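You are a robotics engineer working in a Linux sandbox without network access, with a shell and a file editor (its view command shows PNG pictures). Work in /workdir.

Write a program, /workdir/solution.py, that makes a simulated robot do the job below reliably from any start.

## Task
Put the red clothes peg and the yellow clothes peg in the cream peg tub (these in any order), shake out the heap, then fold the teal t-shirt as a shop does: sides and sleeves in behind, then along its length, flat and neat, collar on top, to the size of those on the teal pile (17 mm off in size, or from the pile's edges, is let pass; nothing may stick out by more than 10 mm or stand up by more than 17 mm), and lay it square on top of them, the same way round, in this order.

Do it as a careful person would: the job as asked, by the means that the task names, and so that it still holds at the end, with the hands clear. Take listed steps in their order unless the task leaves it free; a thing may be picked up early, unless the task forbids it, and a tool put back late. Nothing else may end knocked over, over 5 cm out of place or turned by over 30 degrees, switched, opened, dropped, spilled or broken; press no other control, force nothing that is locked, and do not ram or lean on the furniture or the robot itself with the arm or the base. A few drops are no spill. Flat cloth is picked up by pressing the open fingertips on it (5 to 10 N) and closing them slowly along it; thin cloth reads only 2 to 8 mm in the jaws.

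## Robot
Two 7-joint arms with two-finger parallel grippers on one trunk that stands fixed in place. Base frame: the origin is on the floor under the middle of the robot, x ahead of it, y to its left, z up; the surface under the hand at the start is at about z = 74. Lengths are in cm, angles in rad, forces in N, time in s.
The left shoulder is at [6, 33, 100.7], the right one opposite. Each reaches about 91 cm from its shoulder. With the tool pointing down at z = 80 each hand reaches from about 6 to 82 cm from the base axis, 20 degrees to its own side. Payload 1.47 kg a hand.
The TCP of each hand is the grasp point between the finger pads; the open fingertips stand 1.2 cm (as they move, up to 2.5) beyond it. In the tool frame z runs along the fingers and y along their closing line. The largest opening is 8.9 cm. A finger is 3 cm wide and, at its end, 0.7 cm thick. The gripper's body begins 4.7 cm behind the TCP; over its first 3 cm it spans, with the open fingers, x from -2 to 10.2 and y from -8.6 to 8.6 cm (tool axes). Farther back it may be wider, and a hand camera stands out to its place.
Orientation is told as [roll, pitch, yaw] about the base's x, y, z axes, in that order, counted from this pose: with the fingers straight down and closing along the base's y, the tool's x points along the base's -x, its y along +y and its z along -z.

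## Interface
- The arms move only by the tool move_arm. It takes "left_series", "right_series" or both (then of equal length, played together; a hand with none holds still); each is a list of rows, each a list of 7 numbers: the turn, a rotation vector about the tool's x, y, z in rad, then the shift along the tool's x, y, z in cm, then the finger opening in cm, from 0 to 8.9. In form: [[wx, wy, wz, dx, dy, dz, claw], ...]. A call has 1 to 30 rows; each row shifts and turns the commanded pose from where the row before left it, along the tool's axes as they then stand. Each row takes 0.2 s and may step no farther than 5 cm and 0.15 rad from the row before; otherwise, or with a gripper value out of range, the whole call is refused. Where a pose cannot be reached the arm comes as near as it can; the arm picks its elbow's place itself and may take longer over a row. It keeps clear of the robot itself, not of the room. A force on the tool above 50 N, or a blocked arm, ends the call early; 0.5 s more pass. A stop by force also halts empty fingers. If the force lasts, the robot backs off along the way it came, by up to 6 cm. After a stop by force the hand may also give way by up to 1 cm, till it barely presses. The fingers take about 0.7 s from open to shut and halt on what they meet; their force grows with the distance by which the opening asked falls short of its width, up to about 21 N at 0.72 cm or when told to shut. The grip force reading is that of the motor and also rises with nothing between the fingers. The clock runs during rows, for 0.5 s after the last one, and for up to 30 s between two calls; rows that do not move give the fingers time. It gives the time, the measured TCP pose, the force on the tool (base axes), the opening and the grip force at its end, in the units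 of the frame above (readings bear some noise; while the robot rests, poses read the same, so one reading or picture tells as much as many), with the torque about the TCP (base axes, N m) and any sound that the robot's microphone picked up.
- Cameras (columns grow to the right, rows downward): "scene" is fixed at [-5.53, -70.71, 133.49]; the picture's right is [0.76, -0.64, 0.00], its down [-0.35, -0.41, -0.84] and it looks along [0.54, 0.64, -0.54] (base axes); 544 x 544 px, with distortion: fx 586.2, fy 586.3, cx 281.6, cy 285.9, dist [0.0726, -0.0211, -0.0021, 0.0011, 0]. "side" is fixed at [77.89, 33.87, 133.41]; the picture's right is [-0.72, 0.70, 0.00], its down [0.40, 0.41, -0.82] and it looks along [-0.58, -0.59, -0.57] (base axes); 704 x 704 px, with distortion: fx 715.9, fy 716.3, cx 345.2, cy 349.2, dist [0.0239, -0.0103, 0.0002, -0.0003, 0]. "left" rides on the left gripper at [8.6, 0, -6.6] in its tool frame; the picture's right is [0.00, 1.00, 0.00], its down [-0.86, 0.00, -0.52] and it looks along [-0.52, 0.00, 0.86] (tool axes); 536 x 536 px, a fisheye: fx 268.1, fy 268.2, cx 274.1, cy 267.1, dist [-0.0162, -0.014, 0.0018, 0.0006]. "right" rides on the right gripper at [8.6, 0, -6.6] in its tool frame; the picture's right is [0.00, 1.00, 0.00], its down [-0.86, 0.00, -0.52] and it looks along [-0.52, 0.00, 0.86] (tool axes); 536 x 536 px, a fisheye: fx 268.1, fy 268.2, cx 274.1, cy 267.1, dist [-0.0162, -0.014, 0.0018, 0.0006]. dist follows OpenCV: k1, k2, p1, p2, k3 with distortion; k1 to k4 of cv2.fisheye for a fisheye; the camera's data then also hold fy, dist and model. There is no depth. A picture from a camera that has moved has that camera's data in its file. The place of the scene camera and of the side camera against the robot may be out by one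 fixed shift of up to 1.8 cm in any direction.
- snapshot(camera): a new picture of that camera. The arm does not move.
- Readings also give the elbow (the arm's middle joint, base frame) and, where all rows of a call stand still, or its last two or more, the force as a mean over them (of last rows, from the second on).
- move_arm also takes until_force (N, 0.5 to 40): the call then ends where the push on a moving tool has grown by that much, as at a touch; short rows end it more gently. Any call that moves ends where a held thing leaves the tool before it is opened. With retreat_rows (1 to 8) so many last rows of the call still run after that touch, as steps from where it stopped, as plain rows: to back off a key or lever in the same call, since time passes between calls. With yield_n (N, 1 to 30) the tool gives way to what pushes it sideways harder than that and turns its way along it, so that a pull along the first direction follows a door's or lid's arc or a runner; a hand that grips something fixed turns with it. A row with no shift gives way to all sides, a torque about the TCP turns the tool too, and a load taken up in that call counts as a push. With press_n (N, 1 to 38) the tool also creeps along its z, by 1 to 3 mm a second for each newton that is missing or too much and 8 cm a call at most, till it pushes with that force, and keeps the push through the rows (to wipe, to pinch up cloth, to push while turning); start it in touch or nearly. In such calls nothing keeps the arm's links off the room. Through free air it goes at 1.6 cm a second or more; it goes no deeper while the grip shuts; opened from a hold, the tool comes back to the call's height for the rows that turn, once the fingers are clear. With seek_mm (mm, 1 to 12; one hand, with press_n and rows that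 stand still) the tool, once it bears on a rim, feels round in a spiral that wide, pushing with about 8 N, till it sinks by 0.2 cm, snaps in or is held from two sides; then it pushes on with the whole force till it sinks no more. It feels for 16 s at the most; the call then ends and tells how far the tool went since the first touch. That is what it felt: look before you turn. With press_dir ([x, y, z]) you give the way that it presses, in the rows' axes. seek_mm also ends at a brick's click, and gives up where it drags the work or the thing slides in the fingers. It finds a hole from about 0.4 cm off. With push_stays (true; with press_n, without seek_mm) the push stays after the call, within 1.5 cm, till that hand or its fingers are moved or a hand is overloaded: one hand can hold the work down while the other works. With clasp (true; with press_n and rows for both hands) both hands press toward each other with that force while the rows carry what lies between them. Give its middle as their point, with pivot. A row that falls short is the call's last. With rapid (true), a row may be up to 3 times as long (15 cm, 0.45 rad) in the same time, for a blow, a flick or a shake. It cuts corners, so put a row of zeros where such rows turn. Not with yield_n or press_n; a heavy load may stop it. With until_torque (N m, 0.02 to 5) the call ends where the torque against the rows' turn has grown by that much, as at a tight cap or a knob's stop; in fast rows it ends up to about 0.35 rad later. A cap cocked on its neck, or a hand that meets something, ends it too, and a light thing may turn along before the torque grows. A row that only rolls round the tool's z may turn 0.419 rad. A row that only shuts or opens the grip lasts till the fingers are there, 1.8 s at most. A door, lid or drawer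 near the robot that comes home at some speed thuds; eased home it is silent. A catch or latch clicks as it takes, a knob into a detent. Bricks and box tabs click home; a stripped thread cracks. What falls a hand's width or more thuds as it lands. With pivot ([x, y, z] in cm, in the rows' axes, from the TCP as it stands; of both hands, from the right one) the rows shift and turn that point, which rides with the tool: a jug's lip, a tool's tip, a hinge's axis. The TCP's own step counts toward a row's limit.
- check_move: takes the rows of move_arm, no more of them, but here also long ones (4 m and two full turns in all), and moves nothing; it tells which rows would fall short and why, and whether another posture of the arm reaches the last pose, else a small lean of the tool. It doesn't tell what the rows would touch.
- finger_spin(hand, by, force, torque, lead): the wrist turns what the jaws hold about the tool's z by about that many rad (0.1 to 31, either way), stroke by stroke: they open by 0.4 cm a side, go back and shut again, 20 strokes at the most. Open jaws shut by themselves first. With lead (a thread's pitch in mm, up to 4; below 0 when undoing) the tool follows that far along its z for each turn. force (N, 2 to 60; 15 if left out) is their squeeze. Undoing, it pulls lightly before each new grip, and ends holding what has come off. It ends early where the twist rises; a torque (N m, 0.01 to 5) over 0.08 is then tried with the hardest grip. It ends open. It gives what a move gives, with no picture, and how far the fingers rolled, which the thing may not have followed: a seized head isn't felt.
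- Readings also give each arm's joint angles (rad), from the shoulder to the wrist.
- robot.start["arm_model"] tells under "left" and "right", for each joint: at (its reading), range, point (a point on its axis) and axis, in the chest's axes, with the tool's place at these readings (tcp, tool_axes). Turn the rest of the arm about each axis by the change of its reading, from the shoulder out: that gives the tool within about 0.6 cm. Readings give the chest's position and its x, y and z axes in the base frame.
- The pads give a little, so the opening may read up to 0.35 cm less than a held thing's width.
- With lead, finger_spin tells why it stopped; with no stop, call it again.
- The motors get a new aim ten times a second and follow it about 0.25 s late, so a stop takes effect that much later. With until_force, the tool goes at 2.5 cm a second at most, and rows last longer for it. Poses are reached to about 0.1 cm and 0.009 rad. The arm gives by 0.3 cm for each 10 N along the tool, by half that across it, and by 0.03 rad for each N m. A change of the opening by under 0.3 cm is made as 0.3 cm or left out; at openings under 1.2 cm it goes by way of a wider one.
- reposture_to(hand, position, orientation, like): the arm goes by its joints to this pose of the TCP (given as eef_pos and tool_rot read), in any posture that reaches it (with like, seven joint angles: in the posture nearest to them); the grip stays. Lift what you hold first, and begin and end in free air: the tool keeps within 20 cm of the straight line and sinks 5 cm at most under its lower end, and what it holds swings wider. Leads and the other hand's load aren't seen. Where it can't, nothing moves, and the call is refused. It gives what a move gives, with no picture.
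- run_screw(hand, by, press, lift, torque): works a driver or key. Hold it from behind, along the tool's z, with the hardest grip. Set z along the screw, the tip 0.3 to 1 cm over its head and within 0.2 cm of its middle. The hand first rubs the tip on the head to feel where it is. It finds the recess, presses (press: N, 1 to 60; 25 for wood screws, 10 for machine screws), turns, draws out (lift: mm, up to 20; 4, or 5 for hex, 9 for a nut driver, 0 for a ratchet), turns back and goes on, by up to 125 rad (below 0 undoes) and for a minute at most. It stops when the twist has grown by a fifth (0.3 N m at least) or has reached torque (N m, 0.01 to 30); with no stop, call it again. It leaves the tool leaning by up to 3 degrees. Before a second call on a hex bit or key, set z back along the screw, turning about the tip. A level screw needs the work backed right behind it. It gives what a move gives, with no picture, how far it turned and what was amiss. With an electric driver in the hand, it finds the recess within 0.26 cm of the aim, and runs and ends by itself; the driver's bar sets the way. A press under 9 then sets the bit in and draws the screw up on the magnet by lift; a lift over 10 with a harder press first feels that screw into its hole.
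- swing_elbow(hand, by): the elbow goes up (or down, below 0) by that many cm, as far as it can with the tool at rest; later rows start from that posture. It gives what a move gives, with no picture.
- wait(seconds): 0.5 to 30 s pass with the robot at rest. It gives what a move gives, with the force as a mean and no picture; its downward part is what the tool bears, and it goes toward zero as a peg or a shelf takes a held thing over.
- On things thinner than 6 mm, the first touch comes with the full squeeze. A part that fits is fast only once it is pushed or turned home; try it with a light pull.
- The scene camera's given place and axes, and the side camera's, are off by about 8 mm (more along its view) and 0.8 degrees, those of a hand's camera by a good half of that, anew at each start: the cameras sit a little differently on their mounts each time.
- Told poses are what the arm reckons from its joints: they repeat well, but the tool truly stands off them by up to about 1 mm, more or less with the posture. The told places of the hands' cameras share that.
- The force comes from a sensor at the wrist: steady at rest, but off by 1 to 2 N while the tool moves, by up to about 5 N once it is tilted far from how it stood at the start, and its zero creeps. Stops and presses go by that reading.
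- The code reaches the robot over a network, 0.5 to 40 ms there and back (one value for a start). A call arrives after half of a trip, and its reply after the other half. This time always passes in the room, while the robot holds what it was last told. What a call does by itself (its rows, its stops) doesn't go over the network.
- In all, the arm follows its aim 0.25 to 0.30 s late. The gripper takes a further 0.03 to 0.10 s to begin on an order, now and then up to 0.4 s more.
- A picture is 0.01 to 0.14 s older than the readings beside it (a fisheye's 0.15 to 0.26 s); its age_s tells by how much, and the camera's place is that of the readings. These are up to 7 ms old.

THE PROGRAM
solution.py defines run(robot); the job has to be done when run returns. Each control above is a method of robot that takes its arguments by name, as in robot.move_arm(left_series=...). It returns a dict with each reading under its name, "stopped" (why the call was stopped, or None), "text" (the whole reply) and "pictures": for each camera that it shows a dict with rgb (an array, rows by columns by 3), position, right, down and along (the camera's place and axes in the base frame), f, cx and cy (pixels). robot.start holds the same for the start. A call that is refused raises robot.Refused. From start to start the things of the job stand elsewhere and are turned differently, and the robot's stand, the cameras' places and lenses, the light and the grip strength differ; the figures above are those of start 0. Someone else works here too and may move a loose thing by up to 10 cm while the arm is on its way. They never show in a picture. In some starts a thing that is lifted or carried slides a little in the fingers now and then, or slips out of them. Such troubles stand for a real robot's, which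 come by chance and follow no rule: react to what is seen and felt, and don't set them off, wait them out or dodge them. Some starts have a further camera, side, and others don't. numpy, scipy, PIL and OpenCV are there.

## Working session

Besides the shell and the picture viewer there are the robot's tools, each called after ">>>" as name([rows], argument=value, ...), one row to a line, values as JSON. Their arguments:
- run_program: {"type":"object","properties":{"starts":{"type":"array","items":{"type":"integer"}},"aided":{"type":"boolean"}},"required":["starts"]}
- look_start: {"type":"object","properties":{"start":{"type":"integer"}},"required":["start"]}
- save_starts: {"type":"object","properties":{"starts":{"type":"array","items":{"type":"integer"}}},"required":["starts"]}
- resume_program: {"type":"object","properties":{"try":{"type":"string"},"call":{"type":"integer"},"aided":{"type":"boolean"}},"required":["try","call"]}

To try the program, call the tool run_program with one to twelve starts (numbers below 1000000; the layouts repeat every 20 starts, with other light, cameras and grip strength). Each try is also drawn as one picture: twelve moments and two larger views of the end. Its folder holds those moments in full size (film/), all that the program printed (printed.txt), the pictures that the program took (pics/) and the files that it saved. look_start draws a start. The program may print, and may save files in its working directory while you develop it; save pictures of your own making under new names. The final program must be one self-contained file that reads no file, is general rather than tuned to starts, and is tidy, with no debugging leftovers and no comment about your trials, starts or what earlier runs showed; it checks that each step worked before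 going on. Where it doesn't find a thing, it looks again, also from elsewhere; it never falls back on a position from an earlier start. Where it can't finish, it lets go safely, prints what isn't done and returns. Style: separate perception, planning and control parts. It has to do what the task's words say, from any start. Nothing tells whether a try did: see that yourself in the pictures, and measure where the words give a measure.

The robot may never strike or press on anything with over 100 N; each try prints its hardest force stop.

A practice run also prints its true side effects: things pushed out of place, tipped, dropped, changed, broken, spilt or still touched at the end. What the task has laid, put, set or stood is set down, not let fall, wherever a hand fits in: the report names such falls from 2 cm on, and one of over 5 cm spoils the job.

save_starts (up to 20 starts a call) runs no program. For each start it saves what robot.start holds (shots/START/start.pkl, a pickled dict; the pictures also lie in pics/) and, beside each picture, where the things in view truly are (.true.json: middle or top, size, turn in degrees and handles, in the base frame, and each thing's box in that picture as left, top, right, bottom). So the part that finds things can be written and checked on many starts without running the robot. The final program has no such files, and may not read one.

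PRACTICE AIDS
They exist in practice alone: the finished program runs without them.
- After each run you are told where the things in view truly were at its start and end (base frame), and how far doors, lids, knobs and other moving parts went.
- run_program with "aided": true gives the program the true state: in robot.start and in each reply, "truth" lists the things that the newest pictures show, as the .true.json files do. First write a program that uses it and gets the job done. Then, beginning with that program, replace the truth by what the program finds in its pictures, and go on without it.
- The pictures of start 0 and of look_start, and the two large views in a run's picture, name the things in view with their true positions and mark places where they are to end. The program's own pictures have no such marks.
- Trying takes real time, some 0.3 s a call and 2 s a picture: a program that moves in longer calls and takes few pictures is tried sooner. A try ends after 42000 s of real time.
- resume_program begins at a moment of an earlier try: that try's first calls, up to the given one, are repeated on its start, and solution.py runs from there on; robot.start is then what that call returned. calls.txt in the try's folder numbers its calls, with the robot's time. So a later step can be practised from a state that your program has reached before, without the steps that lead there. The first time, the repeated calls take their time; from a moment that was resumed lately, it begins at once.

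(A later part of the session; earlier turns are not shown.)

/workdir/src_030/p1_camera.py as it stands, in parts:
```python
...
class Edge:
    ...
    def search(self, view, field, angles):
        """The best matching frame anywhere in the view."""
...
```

>>> run_program(starts=[132,133,122,120,123,126,127,134,135,136,138,139], aided=true)

```text
start 132: the program ran to its end; ended at 276 s after 229 calls; force stops 0; side effects: none; picture: runs/030_start132/film.png
truly, at the start (base frame, cm): red clothes peg middle [42.2, -37.5, 75.6], turned -86.0 degrees; peg tub top [53.7, -40.5, 75.2], turned -90.0 degrees; yellow clothes peg middle [39.8, -42.5, 75.6], turned -92.0 degrees; teal t-shirt middle [48.1, -7.2, 77.0], its own corners (two of the hem, then the upper outer ends) [[55.2, -6.5, 74.2], [49.7, -7.1, 74.1], [44.5, 2.9, 74.1], [54.1, -14.8, 74.1]], the middle of its top edge [39.5, -4.6, 74.4], 20% lying open; folded teal t-shirt middle [46.2, -58.7, 77.9], turned -89.0 degrees; folded teal t-shirt middle [47.2, -58.3, 75.8], turned -91.0 degrees; plywood shirt board middle [46.7, -52.0, 74.4], turned -90.0 degrees; cream peg tub middle [53.7, -40.5, 76.8], turned -90.0 degrees
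truly, at the end (base frame, cm): red clothes peg middle [53.8, -39.5, 76.0], turned -90.0 degrees; peg tub top [53.7, -41.1, 75.2], turned -91.0 degrees; yellow clothes peg middle [53.7, -42.8, 76.0], turned -89.0 degrees; teal t-shirt middle [44.3, -57.6, 80.0], its own corners (two of the hem, then the upper outer ends) [[51.3, -55.9, 79.9], [52.5, -61.0, 79.4], [45.9, -62.2, 80.5], [41.1, -55.6, 79.5]], the middle of its top edge [56.1, -57.1, 79.1], 29% lying open; folded teal t-shirt middle [46.0, -59.2, 77.9], turned -89.0 degrees; folded teal t-shirt middle [47.0, -58.9, 75.8], turned -92.0 degrees; plywood shirt board middle [46.5, -52.5, 74.4], turned -91.0 degrees; cream peg tub middle [53.7, -41.1, 76.8], turned -91.0 degrees

start 133: the program ran to its end; ended at 280 s after 231 calls; force stops 0; side effects: none; picture: runs/030_start133/film.png
truly, at the start (base frame, cm): red clothes peg middle [37.2, -38.1, 75.6], turned -92.0 degrees; peg tub top [48.3, -42.3, 75.2], turned -96.0 degrees; yellow clothes peg middle [37.6, -42.8, 75.6], turned 75.0 degrees; teal t-shirt middle [43.1, -7.2, 77.0], its own corners (two of the hem, then the upper outer ends) [[50.2, -6.5, 74.2], [44.7, -7.1, 74.1], [39.5, 2.9, 74.1], [49.1, -14.8, 74.1]], the middle of its top edge [34.5, -4.6, 74.4], 20% lying open; folded teal t-shirt middle [38.9, -59.6, 77.9], turned -95.0 degrees; folded teal t-shirt middle [39.9, -59.8, 75.8], turned -97.0 degrees; plywood shirt board middle [40.1, -53.0, 74.4], turned -96.0 degrees; cream peg tub middle [48.3, -42.3, 76.8], turned -96.0 degrees
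truly, at the end (base frame, cm): red clothes peg middle [49.0, -40.7, 76.0], turned -96.0 degrees; peg tub top [48.4, -42.5, 75.2], turned -96.0 degrees; yellow clothes peg middle [48.2, -44.0, 76.0], turned 83.0 degrees; teal t-shirt middle [38.2, -59.4, 80.0], its own corners (two of the hem, then the upper outer ends) [[44.7, -56.2, 79.3], [44.9, -63.7, 79.8], [41.6, -65.2, 80.0], [41.1, -63.3, 80.8]], the middle of its top edge [50.7, -59.7, 79.0], 30% lying open; folded teal t-shirt middle [39.2, -59.9, 77.9], turned -94.0 degrees; folded teal t-shirt middle [40.1, -60.0, 75.8], turned -97.0 degrees; plywood shirt board middle [40.3, -53.3, 74.4], turned -96.0 degrees; cream peg tub middle [48.4, -42.5, 76.8], turned -96.0 degrees; pink washing tub middle [63.4, 26.5, 77.5], turned -8.0 degrees

start 122: the program ran to its end; ended at 261 s after 218 calls; force stops 0; side effects: none; picture: runs/030_start122/film.png
truly, at the start (base frame, cm): red clothes peg middle [36.0, -35.6, 75.6], turned -85.0 degrees; peg tub top [47.6, -38.5, 75.2], turned -89.0 degrees; yellow clothes peg middle [36.1, -41.1, 75.6], turned -85.0 degrees; teal t-shirt middle [44.9, -4.7, 77.0], its own corners (two of the hem, then the upper outer ends) [[37.8, -5.5, 74.2], [43.3, -4.9, 74.1], [48.5, -14.9, 74.1], [38.9, 2.8, 74.1]], the middle of its top edge [53.5, -7.4, 74.4], 20% lying open; folded teal t-shirt middle [40.2, -56.8, 77.9], turned -88.0 degrees; cream peg tub middle [47.6, -38.5, 76.8], turned -89.0 degrees; plywood shirt board middle [40.7, -50.1, 74.4], turned -89.0 degrees; folded teal t-shirt middle [41.2, -56.3, 75.8], turned -91.0 degrees
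truly, at the end (base frame, cm): red clothes peg middle [48.1, -37.1, 76.0], turned -91.0 degrees; peg tub top [48.0, -38.8, 75.2], turned -89.0 degrees; yellow clothes peg middle [48.0, -40.4, 76.0], turned -88.0 degrees; teal t-shirt middle [40.2, -56.4, 80.2], its own corners (two of the hem, then the upper outer ends) [[49.0, -53.5, 79.1], [48.3, -59.4, 79.8], [42.6, -59.6, 80.3], [39.5, -52.6, 80.9]], the middle of its top edge [51.4, -56.5, 79.1], 27% lying open; folded teal t-shirt middle [40.7, -57.0, 77.9], turned -88.0 degrees; folded teal t-shirt middle [41.7, -56.6, 75.8], turned -91.0 degrees; plywood shirt board middle [41.1, -50.4, 74.4], turned -90.0 degrees; cream peg tub middle [48.0, -38.8, 76.8], turned -89.0 degrees; pink washing tub middle [67.0, 27.5, 77.5], turned -1.0 degrees

start 120: the program ran to its end; ended at 250 s after 221 calls; force stops 0; side effects: none; picture: runs/030_start120/film.png
truly, at the start (base frame, cm): red clothes peg middle [39.1, -31.4, 75.6], turned -86.0 degrees; peg tub top [50.6, -34.5, 75.2], turned -90.0 degrees; yellow clothes peg middle [39.1, -36.9, 75.6], turned -86.0 degrees; teal t-shirt middle [44.9, 0.3, 77.0], its own corners (two of the hem, then the upper outer ends) [[37.8, -0.5, 74.2], [43.3, 0.1, 74.1], [48.5, -9.9, 74.1], [38.9, 7.8, 74.1]], the middle of its top edge [53.5, -2.4, 74.4], 20% lying open; folded teal t-shirt middle [43.1, -52.6, 77.9], turned -89.0 degrees; cream peg tub middle [50.6, -34.5, 76.8], turned -90.0 degrees; plywood shirt board middle [43.6, -45.9, 74.4], turned -90.0 degrees; folded teal t-shirt middle [44.1, -52.2, 75.8], turned -92.0 degrees
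truly, at the end (base frame, cm): red clothes peg middle [50.9, -33.1, 76.0], turned -91.0 degrees; peg tub top [50.6, -34.8, 75.2], turned -90.0 degrees; yellow clothes peg middle [50.5, -36.4, 76.0], turned -91.0 degrees; teal t-shirt middle [53.2, -52.0, 79.5], its own corners (two of the hem, then the upper outer ends) [[59.7, -49.9, 75.2], [57.4, -54.5, 75.5], [55.6, -55.7, 79.2], [56.3, -55.9, 80.8]], the middle of its top edge [60.1, -52.4, 74.2], 22% lying open; folded teal t-shirt middle [43.0, -52.9, 77.9], turned -89.0 degrees; folded teal t-shirt middle [44.0, -52.6, 75.8], turned -92.0 degrees; plywood shirt board middle [43.6, -46.3, 74.4], turned -90.0 degrees; cream peg tub middle [50.6, -34.8, 76.8], turned -90.0 degrees

start 123: the program ran to its end; ended at 324 s after 269 calls; force stops 0; side effects: none; picture: runs/030_start123/film.png
truly, at the start (base frame, cm): red clothes peg middle [44.7, -38.7, 75.6], turned 154.0 degrees; peg tub top [55.5, -43.3, 75.2], turned -91.0 degrees; yellow clothes peg middle [44.0, -45.5, 75.6], turned -87.0 degrees; teal t-shirt middle [48.1, -7.3, 77.0], its own corners (two of the hem, then the upper outer ends) [[55.2, -6.5, 74.2], [49.7, -7.1, 74.1], [44.5, 2.9, 74.1], [54.1, -14.8, 74.1]], the middle of its top edge [39.5, -4.6, 74.4], 20% lying open; folded teal t-shirt middle [47.6, -61.3, 77.9], turned -90.0 degrees; plywood shirt board middle [48.3, -54.6, 74.4], turned -91.0 degrees; folded teal t-shirt middle [48.6, -61.0, 75.8], turned -93.0 degrees; cream peg tub middle [55.5, -43.3, 76.8], turned -91.0 degrees
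truly, at the end (base frame, cm): red clothes peg middle [55.7, -42.1, 76.0], turned 85.0 degrees; peg tub top [55.3, -43.9, 75.2], turned -92.0 degrees; yellow clothes peg middle [55.2, -45.3, 76.0], turned -91.0 degrees; teal t-shirt middle [59.0, -60.9, 79.3], its own corners (two of the hem, then the upper outer ends) [[61.3, -58.9, 76.0], [62.5, -63.2, 75.2], [59.6, -63.8, 78.7], [62.7, -58.0, 77.6]], the middle of its top edge [61.2, -61.6, 74.4], 19% lying open; folded teal t-shirt middle [47.1, -61.8, 77.9], turned -91.0 degrees; folded teal t-shirt middle [48.1, -61.5, 75.8], turned -93.0 degrees; plywood shirt board middle [47.9, -55.1, 74.4], turned -92.0 degrees; cream peg tub middle [55.3, -43.9, 76.8], turned -92.0 degrees; pink washing tub middle [59.5, 29.5, 77.5], turned 14.0 degrees

start 126: the program ran to its end; ended at 264 s after 220 calls; force stops 0; side effects: none; picture: runs/030_start126/film.png
truly, at the start (base frame, cm): red clothes peg middle [40.2, -32.0, 75.6], turned -91.0 degrees; peg tub top [51.4, -36.0, 75.2], turned -95.0 degrees; yellow clothes peg middle [39.7, -37.4, 75.6], turned -91.0 degrees; teal t-shirt middle [49.9, 0.3, 77.0], its own corners (two of the hem, then the upper outer ends) [[42.8, -0.5, 74.2], [48.3, 0.1, 74.1], [53.5, -9.9, 74.1], [43.9, 7.8, 74.1]], the middle of its top edge [58.5, -2.4, 74.4], 20% lying open; folded teal t-shirt middle [42.2, -53.4, 77.9], turned -94.0 degrees; cream peg tub middle [51.4, -36.0, 76.8], turned -95.0 degrees; plywood shirt board middle [43.3, -46.8, 74.4], turned -95.0 degrees; folded teal t-shirt middle [43.2, -53.5, 75.8], turned -97.0 degrees
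truly, at the end (base frame, cm): red clothes peg middle [51.3, -34.6, 76.0], turned -94.0 degrees; peg tub top [51.1, -36.3, 75.2], turned -95.0 degrees; yellow clothes peg middle [50.8, -37.9, 76.0], turned -94.0 degrees; teal t-shirt middle [54.3, -54.2, 78.7], its own corners (two of the hem, then the upper outer ends) [[58.1, -52.9, 74.5], [54.7, -60.3, 76.2], [56.0, -58.3, 75.6], [56.4, -57.6, 79.3]], the middle of its top edge [56.1, -55.6, 74.4], 21% lying open; folded teal t-shirt middle [41.9, -53.7, 77.9], turned -94.0 degrees; folded teal t-shirt middle [42.9, -53.8, 75.8], turned -97.0 degrees; plywood shirt board middle [43.0, -47.1, 74.4], turned -95.0 degrees; cream peg tub middle [51.1, -36.3, 76.8], turned -95.0 degrees

start 127: the program ran to its end; ended at 253 s after 217 calls; force stops 0; side effects: none; picture: runs/030_start127/film.png
truly, at the start (base frame, cm): red clothes peg middle [37.4, -33.7, 75.6], turned -83.0 degrees; peg tub top [49.0, -36.1, 75.2], turned -87.0 degrees; yellow clothes peg middle [37.7, -39.2, 75.6], turned -83.0 degrees; teal t-shirt middle [44.9, 0.3, 77.0], its own corners (two of the hem, then the upper outer ends) [[37.8, -0.5, 74.2], [43.3, 0.1, 74.1], [48.5, -9.9, 74.1], [38.9, 7.8, 74.1]], the middle of its top edge [53.5, -2.4, 74.4], 20% lying open; folded teal t-shirt middle [42.5, -54.7, 77.9], turned -86.0 degrees; folded teal t-shirt middle [43.7, -54.0, 75.8], turned -88.0 degrees; plywood shirt board middle [42.6, -48.0, 74.4], turned -87.0 degrees; cream peg tub middle [49.0, -36.1, 76.8], turned -87.0 degrees
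truly, at the end (base frame, cm): red clothes peg middle [49.1, -34.8, 76.0], turned -86.0 degrees; peg tub top [49.2, -36.6, 75.2], turned -87.0 degrees; yellow clothes peg middle [49.5, -38.1, 76.0], turned -87.0 degrees; teal t-shirt middle [41.5, -54.7, 80.0], its own corners (two of the hem, then the upper outer ends) [[49.8, -51.8, 80.3], [49.6, -56.4, 79.7], [43.6, -61.0, 79.8], [40.4, -55.4, 79.8]], the middle of its top edge [53.0, -53.8, 79.1], 28% lying open; folded teal t-shirt middle [42.8, -55.1, 77.9], turned -85.0 degrees; folded teal t-shirt middle [44.0, -54.4, 75.8], turned -88.0 degrees; plywood shirt board middle [42.9, -48.4, 74.4], turned -87.0 degrees; cream peg tub middle [49.2, -36.6, 76.8], turned -87.0 degrees; pink washing tub middle [62.9, 34.1, 77.5], turned 9.0 degrees

start 134: the program ran to its end; ended at 277 s after 249 calls; force stops 0; side effects: none; picture: runs/030_start134/film.png
truly, at the start (base frame, cm): red clothes peg middle [37.5, -32.4, 75.6], turned -92.0 degrees; peg tub top [48.6, -36.6, 75.2], turned -96.0 degrees; yellow clothes peg middle [36.9, -37.9, 75.6], turned -92.0 degrees; teal t-shirt middle [43.1, -2.2, 77.0], its own corners (two of the hem, then the upper outer ends) [[50.2, -1.5, 74.2], [44.7, -2.1, 74.1], [39.5, 7.9, 74.1], [49.1, -9.8, 74.1]], the middle of its top edge [34.5, 0.4, 74.4], 20% lying open; folded teal t-shirt middle [39.2, -53.9, 77.9], turned -95.0 degrees; folded teal t-shirt middle [40.2, -54.1, 75.8], turned -97.0 degrees; plywood shirt board middle [40.4, -47.3, 74.4], turned -96.0 degrees; cream peg tub middle [48.6, -36.6, 76.8], turned -96.0 degrees
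truly, at the end (base frame, cm): red clothes peg middle [48.8, -35.2, 76.0], turned -95.0 degrees; peg tub top [48.6, -37.0, 75.2], turned -96.0 degrees; yellow clothes peg middle [48.4, -38.5, 76.0], turned -96.0 degrees; teal t-shirt middle [36.0, -51.4, 80.0], its own corners (two of the hem, then the upper outer ends) [[42.3, -49.5, 79.7], [43.3, -55.0, 79.6], [38.9, -58.4, 79.9], [32.6, -44.8, 79.7]], the middle of its top edge [44.7, -49.7, 79.1], 26% lying open; folded teal t-shirt middle [39.3, -54.2, 77.9], turned -95.0 degrees; folded teal t-shirt middle [40.2, -54.4, 75.8], turned -98.0 degrees; plywood shirt board middle [40.4, -47.6, 74.4], turned -96.0 degrees; cream peg tub middle [48.6, -37.0, 76.8], turned -96.0 degrees

start 135: the program ran to its end; ended at 256 s after 216 calls; force stops 0; side effects: none; picture: runs/030_start135/film.png
truly, at the start (base frame, cm): red clothes peg middle [34.7, -35.4, 75.6], turned -76.0 degrees; peg tub top [46.6, -36.5, 75.2], turned -80.0 degrees; yellow clothes peg middle [35.7, -40.9, 75.6], turned -76.0 degrees; teal t-shirt middle [44.9, 0.3, 77.0], its own corners (two of the hem, then the upper outer ends) [[37.8, -0.5, 74.2], [43.3, 0.1, 74.1], [48.5, -9.9, 74.1], [38.9, 7.8, 74.1]], the middle of its top edge [53.5, -2.4, 74.4], 20% lying open; folded teal t-shirt middle [42.2, -55.6, 77.9], turned -79.0 degrees; folded teal t-shirt middle [43.3, -54.4, 75.8], turned -82.0 degrees; plywood shirt board middle [41.6, -49.0, 74.4], turned -80.0 degrees; cream peg tub middle [46.6, -36.5, 76.8], turned -80.0 degrees
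truly, at the end (base frame, cm): red clothes peg middle [46.4, -34.7, 76.0], turned -78.0 degrees; peg tub top [46.7, -36.7, 75.2], turned -80.0 degrees; yellow clothes peg middle [47.1, -37.9, 76.0], turned -78.0 degrees; teal t-shirt middle [41.7, -55.7, 80.0], its own corners (two of the hem, then the upper outer ends) [[49.8, -50.6, 80.0], [49.5, -57.9, 79.9], [45.6, -57.9, 79.4], [45.7, -50.7, 80.1]], the middle of its top edge [53.1, -53.4, 79.1], 29% lying open; folded teal t-shirt middle [42.6, -55.9, 77.9], turned -79.0 degrees; folded teal t-shirt middle [43.6, -54.7, 75.8], turned -81.0 degrees; plywood shirt board middle [41.9, -49.2, 74.4], turned -80.0 degrees; cream peg tub middle [46.7, -36.7, 76.8], turned -80.0 degrees

start 136: the program ran to its end; ended at 274 s after 243 calls; force stops 0; side effects: none; picture: runs/030_start136/film.png
truly, at the start (base frame, cm): red clothes peg middle [37.5, -32.1, 75.6], turned -85.0 degrees; peg tub top [49.1, -34.9, 75.2], turned -89.0 degrees; yellow clothes peg middle [37.6, -37.6, 75.6], turned -85.0 degrees; teal t-shirt middle [43.1, -2.3, 77.0], its own corners (two of the hem, then the upper outer ends) [[50.2, -1.5, 74.2], [44.7, -2.1, 74.1], [39.5, 7.9, 74.1], [49.1, -9.8, 74.1]], the middle of its top edge [34.5, 0.4, 74.4], 20% lying open; folded teal t-shirt middle [41.8, -53.2, 77.9], turned -88.0 degrees; folded teal t-shirt middle [42.8, -52.7, 75.8], turned -91.0 degrees; plywood shirt board middle [42.2, -46.5, 74.4], turned -89.0 degrees; cream peg tub middle [49.1, -34.9, 76.8], turned -89.0 degrees
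truly, at the end (base frame, cm): red clothes peg middle [49.2, -33.6, 76.0], turned -89.0 degrees; peg tub top [49.2, -35.3, 75.2], turned -90.0 degrees; yellow clothes peg middle [49.2, -36.9, 76.0], turned -89.0 degrees; teal t-shirt middle [52.9, -53.0, 79.3], its own corners (two of the hem, then the upper outer ends) [[58.0, -50.9, 74.8], [55.7, -58.3, 75.8], [54.0, -58.1, 79.3], [55.5, -55.4, 80.6]], the middle of its top edge [56.2, -54.3, 74.6], 21% lying open; folded teal t-shirt middle [41.8, -53.5, 77.9], turned -89.0 degrees; folded teal t-shirt middle [42.8, -53.1, 75.8], turned -91.0 degrees; plywood shirt board middle [42.3, -46.9, 74.4], turned -90.0 degrees; cream peg tub middle [49.2, -35.3, 76.8], turned -90.0 degrees

start 138: the program ran to its end; ended at 152 s after 109 calls; force stops 0; side effects: none; picture: runs/030_start138/film.png
truly, at the start (base frame, cm): red clothes peg middle [41.1, -43.3, 75.6], turned -83.0 degrees; peg tub top [52.7, -45.8, 75.2], turned -87.0 degrees; yellow clothes peg middle [41.3, -48.8, 75.6], turned -83.0 degrees; teal t-shirt middle [48.1, -12.3, 77.0], its own corners (two of the hem, then the upper outer ends) [[55.2, -11.5, 74.2], [49.7, -12.1, 74.1], [44.5, -2.1, 74.1], [54.1, -19.8, 74.1]], the middle of its top edge [39.5, -9.6, 74.4], 20% lying open; folded teal t-shirt middle [46.0, -64.2, 77.9], turned -86.0 degrees; cream peg tub middle [52.7, -45.8, 76.8], turned -87.0 degrees; plywood shirt board middle [46.2, -57.6, 74.4], turned -87.0 degrees; folded teal t-shirt middle [47.2, -63.6, 75.8], turned -89.0 degrees
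truly, at the end (base frame, cm): red clothes peg middle [52.9, -43.8, 76.0], turned -88.0 degrees; peg tub top [52.7, -45.8, 75.2], turned -87.0 degrees; yellow clothes peg middle [53.0, -47.1, 76.0], turned -88.0 degrees; teal t-shirt middle [45.3, -8.1, 74.4], its own corners (two of the hem, then the upper outer ends) [[69.5, 2.3, 74.4], [64.4, -26.7, 74.5], [32.8, -25.4, 74.1], [38.5, 16.8, 75.1]], the middle of its top edge [25.5, -5.0, 74.3], 97% lying open; pink washing tub middle [68.0, 22.6, 77.5], turned -2.0 degrees
Not done: the shirt is not folded and on the pile

start 139: the program ran to its end; ended at 252 s after 219 calls; force stops 0; side effects: none; picture: runs/030_start139/film.png
truly, at the start (base frame, cm): red clothes peg middle [36.7, -34.1, 75.6], turned -83.0 degrees; peg tub top [48.3, -36.6, 75.2], turned -87.0 degrees; yellow clothes peg middle [36.9, -39.6, 75.6], turned -83.0 degrees; teal t-shirt middle [44.9, 0.3, 77.0], its own corners (two of the hem, then the upper outer ends) [[37.8, -0.5, 74.2], [43.3, 0.1, 74.1], [48.5, -9.9, 74.1], [38.9, 7.8, 74.1]], the middle of its top edge [53.5, -2.4, 74.4], 20% lying open; folded teal t-shirt middle [41.6, -55.1, 77.9], turned -86.0 degrees; cream peg tub middle [48.3, -36.6, 76.8], turned -87.0 degrees; plywood shirt board middle [41.8, -48.4, 74.4], turned -87.0 degrees; folded teal t-shirt middle [42.8, -54.5, 75.8], turned -89.0 degrees
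truly, at the end (base frame, cm): red clothes peg middle [48.7, -35.1, 76.0], turned -87.0 degrees; peg tub top [48.6, -37.0, 75.2], turned -88.0 degrees; yellow clothes peg middle [48.7, -38.4, 76.0], turned -87.0 degrees; teal t-shirt middle [52.9, -53.9, 79.2], its own corners (two of the hem, then the upper outer ends) [[58.7, -50.9, 74.6], [55.9, -59.4, 75.0], [55.5, -61.4, 77.3], [54.3, -51.1, 78.9]], the middle of its top edge [60.2, -54.3, 74.2], 24% lying open; folded teal t-shirt middle [41.7, -55.4, 77.9], turned -87.0 degrees; folded teal t-shirt middle [42.9, -54.8, 75.8], turned -89.0 degrees; plywood shirt board middle [42.0, -48.7, 74.4], turned -88.0 degrees; cream peg tub middle [48.6, -37.0, 76.8], turned -88.0 degrees
```

```bash
cd /workdir; for s in 132 133 122 120 123 126 127 134 135 136 138 139; do f=runs/030_start$s/log.txt; echo "== $s $(grep VAR $f) $(grep END $f)"; grep "Mishap\|BEFORE\|MAIN\|AFTER\|packet_is_neat\|overhang" $f | tr '\n' ';' | cut -c1-400; echo; python - <<EOF
import re
L=open('$f').read().split('\n'); out=[]; on=False
for l in L:
    if 'length_fold' in l: on=True
    if on and 'top_z' in l:
        w=l.split()[3].split('/')[-1]; out.append(w[:5]+':'+re.search(r"'top_z': ([\d.]+)",l).group(1))
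    if 'MAIN' in l: out.append('|')
print(' '.join(out))
EOF
done
```

```text
== 132 VAR 2.7 0 0.1 0.55 (-8.6, -3.6, 1.4, 6.0) END 5610
   > packet_is_neat True;   > overhang 1.206302469324152;BEFORE PATS 1.206302469324152;   > overhang 1.725105168706774;MAIN DONE True;   > overhang 2.7198481546576048;AFTER EXTRA 2.7198481546576048;

look_:79.1 look_:79.1 look_:79.1 trace:79.1 trace:79.1 look_:79.1 look_:83.8 trace:83.8 trace:83.8 pat_f:82.9 pat_f:82.4 pat_f:82.2 pat_f:82.2 look_:82.2 trace:82.2 trace:82.2 | stack:82.0 stack:82.0 look_:82.0 trace:82.0 trace:82.0 look_:82.0
== 133 VAR 2.2 -0.15 -0.4 0.55 (-8.6, -3.6, 1.4, 6.0) END 5455
   > packet_is_neat True;   > overhang 1.2800944089352058;BEFORE PATS 1.2800944089352058;   > overhang 1.5771736661986502;MAIN DONE True;   > overhang 1.5771736661986502;AFTER EXTRA 1.5771736661986502;

look_:77.7 look_:77.7 look_:77.7 trace:77.7 trace:77.7 look_:77.7 look_:82.9 trace:82.9 trace:82.9 pat_f:82.6 pat_f:82.2 pat_f:81.8 pat_f:81.8 look_:81.8 trace:81.8 trace:81.8 | stack:81.8 stack:81.7 look_:81.7 trace:81.7 trace:81.7 look_:81.7
== 122 VAR 2.7 -0.28 -1.0 0.55 (6.0, 1.4, -3.6, -8.6) END 5479
   > packet_is_neat True;   > overhang 0.47040957765657154;BEFORE PATS 0.47040957765657154;   > overhang 0.543557450430944;MAIN DONE True;   > overhang 0.5375476031835458;AFTER EXTRA 0.5375476031835458;

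look_:78.1 look_:78.1 look_:78.1 trace:78.1 trace:78.1 look_:78.1 look_:83.1 trace:83.1 trace:83.1 pat_f:82.7 pat_f:82.4 pat_f:82.2 pat_f:82.2 look_:82.2 trace:82.2 trace:82.2 | stack:82.2 stack:82.2 look_:82.2 trace:82.2 trace:82.2 look_:82.2
== 120 VAR 2.2 0 0.1 0.55 (6.0, 1.4, -3.6, -8.6) END 5005
   > packet_is_neat True;   > overhang 0.4932635973856687;BEFORE PATS 0.4932635973856687;   > overhang 0.472543612853471;MAIN DONE True;   > overhang 4.692707649507369;AFTER EXTRA 4.692707649507369;

look_:78.0 look_:78.0 look_:78.0 trace:78.0 trace:78.0 look_:78.0 look_:82.6 trace:82.6 trace:82.6 pat_f:82.5 pat_f:82.3 pat_f:82.1 pat_f:82.0 look_:82.0 trace:82.0 trace:82.0 | stack:85.4 stack:86.3 stack:86.5 look_:86.5 trace:86.5 trace:86.5 look_:86.6
== 123 VAR 2.7 -0.15 -0.4 0.55 (-8.6, -3.6, 1.4, 6.0) END 6192
   > packet_is_neat True;   > overhang 0.9937302709084612;BEFORE PATS 0.9937302709084612;   > overhang 0.7937449001321131;MAIN DONE True;   > overhang 6.3690849210393505;AFTER EXTRA 6.3690849210393505;

look_:77.7 look_:77.7 look_:77.7 trace:77.7 trace:77.7 look_:77.7 look_:83.1 trace:83.1 trace:83.1 pat_f:82.9 pat_f:82.5 pat_f:82.0 pat_f:81.9 look_:81.9 trace:81.9 trace:81.9 | stack:84.8 stack:86.1 stack:86.2 look_:86.2 trace:86.2 trace:86.2 look_:86.2
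== 126 VAR 2.2 -0.28 -1.0 0.55 (-8.6, -3.6, 1.4, 6.0) END 5149
   > packet_is_neat True;   > overhang 0.9109268662328454;BEFORE PATS 0.9109268662328454;   > overhang 0.8984520819942219;MAIN DONE True;   > overhang 6.126743749405101;AFTER EXTRA 6.126743749405101;

look_:77.8 look_:77.8 look_:77.8 trace:77.8 trace:77.8 look_:77.8 look_:82.7 trace:82.7 trace:82.7 pat_f:82.6 pat_f:82.4 pat_f:82.1 pat_f:82.1 look_:82.1 trace:82.1 trace:82.1 | stack:85.5 stack:86.3 stack:84.1 look_:84.1 trace:84.1 trace:84.1 look_:83.8
== 127 VAR 2.7 0 0.1 0.2 (6.0, 1.4, -3.6, -8.6) END 5349
   > packet_is_neat True;   > overhang 0.8488381877249438;BEFORE PATS 0.8488381877249438;   > overhang 1.053443895447435;MAIN DONE True;   > overhang 0.9312446659941429;AFTER EXTRA 0.9312446659941429;

look_:78.0 look_:78.0 look_:78.0 trace:78.0 trace:78.0 look_:78.0 look_:82.5 trace:82.5 trace:82.5 pat_f:82.3 pat_f:82.2 pat_f:81.8 pat_f:81.8 look_:81.8 trace:81.8 trace:81.8 | stack:81.8 stack:81.8 look_:81.8 trace:81.8 trace:81.8 look_:81.8
== 134 VAR 2.2 -0.15 -0.4 0.2 (6.0, 1.4, -3.6, -8.6) END 5762
   > packet_is_neat False;   > overhang 1.71893421770252;BEFORE PATS 1.71893421770252;   > overhang 2.005438047536325;MAIN DONE True;   > overhang 3.2193835637954447;AFTER EXTRA 3.2193835637954447;

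look_:80.1 look_:80.1 look_:80.1 trace:80.1 trace:80.1 look_:80.1 look_:84.3 trace:84.3 trace:84.3 pat_f:83.8 pat_f:83.1 pat_f:82.8 pat_f:82.5 look_:82.5 trace:82.5 trace:82.5 | stack:82.5 stack:82.6 look_:82.6 trace:82.6 trace:82.6 look_:82.6
== 135 VAR 2.7 -0.28 -1.0 0.2 (-8.6, -3.6, 1.4, 6.0) END 5113
   > packet_is_neat True;   > overhang 0.9193086497070659;BEFORE PATS 0.9193086497070659;   > overhang 0.9037206413668972;MAIN DONE True;   > overhang 0.6706715132220378;AFTER EXTRA 0.6706715132220378;

look_:78.1 look_:78.1 look_:78.1 trace:78.1 trace:78.1 look_:78.1 look_:82.7 trace:82.7 trace:82.7 pat_f:82.6 pat_f:82.4 pat_f:81.9 pat_f:81.7 look_:81.7 trace:81.7 trace:81.7 | stack:81.7 stack:81.7 look_:81.7 trace:81.7 trace:81.7 look_:81.7
== 136 VAR 2.2 0 0.1 0.2 (-8.6, -3.6, 1.4, 6.0) END 5666
   > packet_is_neat True;   > overhang 1.2477999990098159;BEFORE PATS 1.2477999990098159;   > overhang 1.050661807069572;MAIN DONE True;   > overhang 4.976762339014085;AFTER EXTRA 4.976762339014085;

look_:78.2 look_:78.2 look_:78.2 trace:78.2 trace:78.2 look_:78.2 look_:82.9 trace:82.9 trace:82.9 pat_f:82.7 pat_f:82.4 pat_f:82.1 pat_f:82.0 look_:82.0 trace:82.0 trace:82.0 | stack:83.9 stack:85.6 stack:85.9 look_:85.9 trace:85.9 trace:85.9 look_:85.8
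== 138 VAR 2.7 -0.15 -0.4 0.2 (6.0, 1.4, -3.6, -8.6) END 2773
   !! Mishap ('a hand did not get to its place',) ['fold', 'fold_over'];


== 139 VAR 2.2 -0.28 -1.0 0.2 (6.0, 1.4, -3.6, -8.6) END 4980
   > packet_is_neat True;   > overhang 0.8309866729756035;BEFORE PATS 0.8309866729756035;   > overhang 0.935246055495897;MAIN DONE True;   > overhang 6.20766609393041;AFTER EXTRA 6.20766609393041;

look_:78.1 look_:78.1 look_:78.1 trace:78.1 trace:78.1 look_:78.1 look_:82.9 trace:82.9 trace:82.9 pat_f:82.5 pat_f:82.3 pat_f:82.1 pat_f:81.7 look_:81.7 trace:81.7 trace:81.7 | stack:84.1 stack:85.4 stack:86.0 look_:86.0 trace:86.0 trace:86.0 look_:85.9
```

```bash
cd /workdir; python dev/fin.py 030 pat_flat 132 133 122 120 123 126 127 134 135 136 139
```

```text
132 corners [[-10.6, 9.5], [-9.8, -8.8], [10.8, -7.4], [8.9, 8.1]] top 82.2 neck [10.4  0.7] hem [[5.6, 2.0], [6.8, -2.9]]
133 corners [[-10.0, -9.7], [10.9, -7.8], [9.8, 9.8], [-10.8, 10.1]] top 81.8 neck [11.7  1. ] hem [[5.3, 4.0], [6.1, -3.4]]
122 corners [[-9.7, 10.1], [-9.9, -8.6], [10.5, -7.9], [10.5, 8.5]] top 82.2 neck [10.8  0.1] hem [[8.5, 3.2], [7.5, -2.7]]
120 corners [[-10.5, 9.7], [-11.3, -8.8], [10.1, -7.9], [10.3, 8.5]] top 82.0 neck [10.4 -0.2] hem [[8.0, 2.6], [5.4, -0.6]]
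123 corners [[-10.3, 9.2], [-9.6, -9.4], [10.7, -7.9], [9.8, 9.2]] top 81.9 neck [10.8 -0.3] hem [[6.6, 2.5], [6.8, -1.8]]
126 corners [[-10.7, -9.2], [10.2, -8.6], [9.8, 9.4], [-10.3, 9.7]] top 82.1 neck [11.1  1. ] hem [[8.9, 3.7], [6.7, -2.0]]
127 corners [[-10.8, 9.8], [-10.8, -9.0], [10.4, -7.8], [10.0, 8.3]] top 81.8 neck [10.5  0.1] hem [[7.4, 2.3], [6.9, -2.1]]
134 corners [[-11.3, 10.9], [-10.3, -9.8], [7.0, -6.7], [7.1, 7.9]] top 82.5 neck [5.6 3.9] hem [[3.2, 3.9], [4.6, -1.4]]
135 corners [[-10.5, 9.4], [-11.0, -9.4], [10.5, -7.9], [10.5, 8.5]] top 81.7 neck [11.  -0.1] hem [[8.2, 3.3], [6.4, -3.6]]
136 corners [[-10.6, 8.9], [-9.9, -8.9], [10.2, -8.6], [8.7, 9.1]] top 82.0 neck [10.4 -0.4] hem [[5.8, 2.6], [6.3, -2.0]]
139 corners [[-10.0, 10.4], [-10.3, -9.1], [10.4, -8.8], [10.0, 8.7]] top 81.7 neck [10.8 -0.7] hem [[7.9, 2.7], [7.8, -2.7]]
```

View /workdir/pics/t.png

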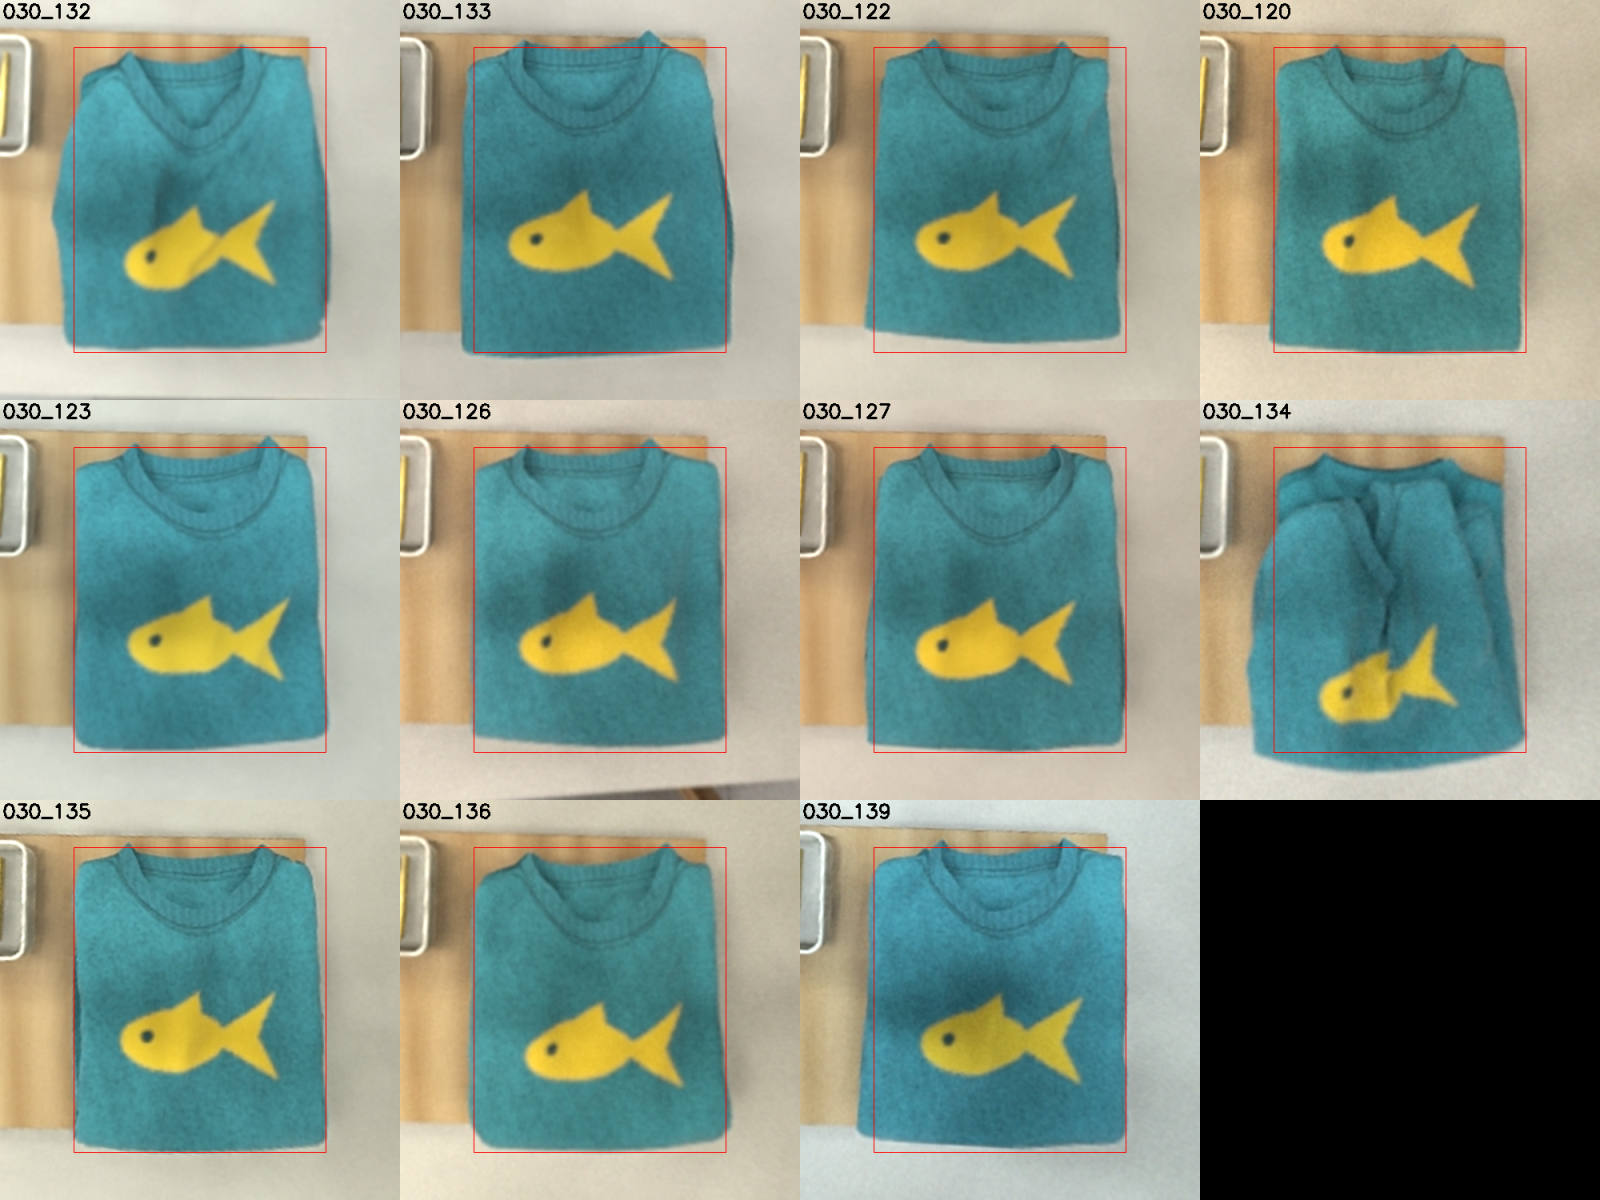

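```bash
cd /workdir; ls; ls src dev runs | head -150; wc -l src/*; cat mk.sh
```

```text
dev
mk.sh
mont.py
pics
runs
sheet.py
shots
sidev.py
solution.py
src
src_015
src_017
src_019
src_021
src_024
src_030
start0
tr.py
tv.py
dev:
b1.py
b2.py
b3.py
b4.py
b5.py
b6.py
base.py
close.py
cmp.py
dry.py
dry2.py
dry3.py
dry4.py
e1.py
e2.py
e3.py
e4.py
e5.py
e6.py
e7.py
e8.py
e9.py
ed.py
edge.py
fin.py
hang.py
hmap.py
hmap2.py
kin.py
kin2.py
kin3.py
lay.py
load.py
mock.py
mounts008.pkl
pk.py
pre.py
rt.py
sils.py
steps.py
stereo.py
story.py
t1.py
t2.py
tcal.py
tcal2.py
tedge.py
them.py
tmask.py
tpink.py
tthings.py
tuck.py
tvs.py
wrap.py
x1.py
x2.py
x3.py
x4.py
zoom.py
zs.py

runs:
002_start0
003_start0
003_start9
004_start0
004_start1
004_start10
004_start13
004_start14
004_start15
004_start16
004_start4
004_start5
004_start7
004_start8
004_start9
005_start0
005_start1
005_start10
005_start11
005_start2
005_start3
005_start4
005_start5
005_start6
005_start7
005_start8
005_start9
006_start0
007_start0
008_start1
008_start10
008_start11
008_start13
008_start15
008_start17
008_start18
008_start3
008_start5
008_start8
009_start0
009_start1
009_start11
009_start12
009_start13
009_start17
009_start18
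009_start2
009_start3
010_start0
010_start1
010_start2
010_start3
011_start0
012_start0
012_start1
012_start10
012_start13
012_start14
012_start15
012_start16
012_start18
012_start2
012_start3
012_start8
012_start9
013_start1
013_start10
013_start13
013_start15
013_start18
013_start8
014_start13
014_start15
014_start18
014_start6
015_start0
015_start1
015_start10
015_start13
015_start15
015_start16
015_start17
015_start18
015_start2
015_start3
015_start6
015_start8
   82 src/p0_head.py
  210 src/p1_camera.py
  129 src/p2_things.py
   97 src/p3_shirt.py
  165 src/p4_paths.py
  252 src/p5_plans.py
  129 src/p6_control.py
  322 src/p7_job.py
 1386 total
#!/bin/bash
# ./mk.sh            -> clean program;  ./mk.sh dev/x.py -> with dev wrapper and extras
if [ $# -eq 0 ]; then cat src/p*.py > solution.py; else cat src/p*.py dev/wrap.py "$@" > solution.py; fi
python -c "import ast;ast.parse(open('solution.py').read())"; wc -l solution.py
```

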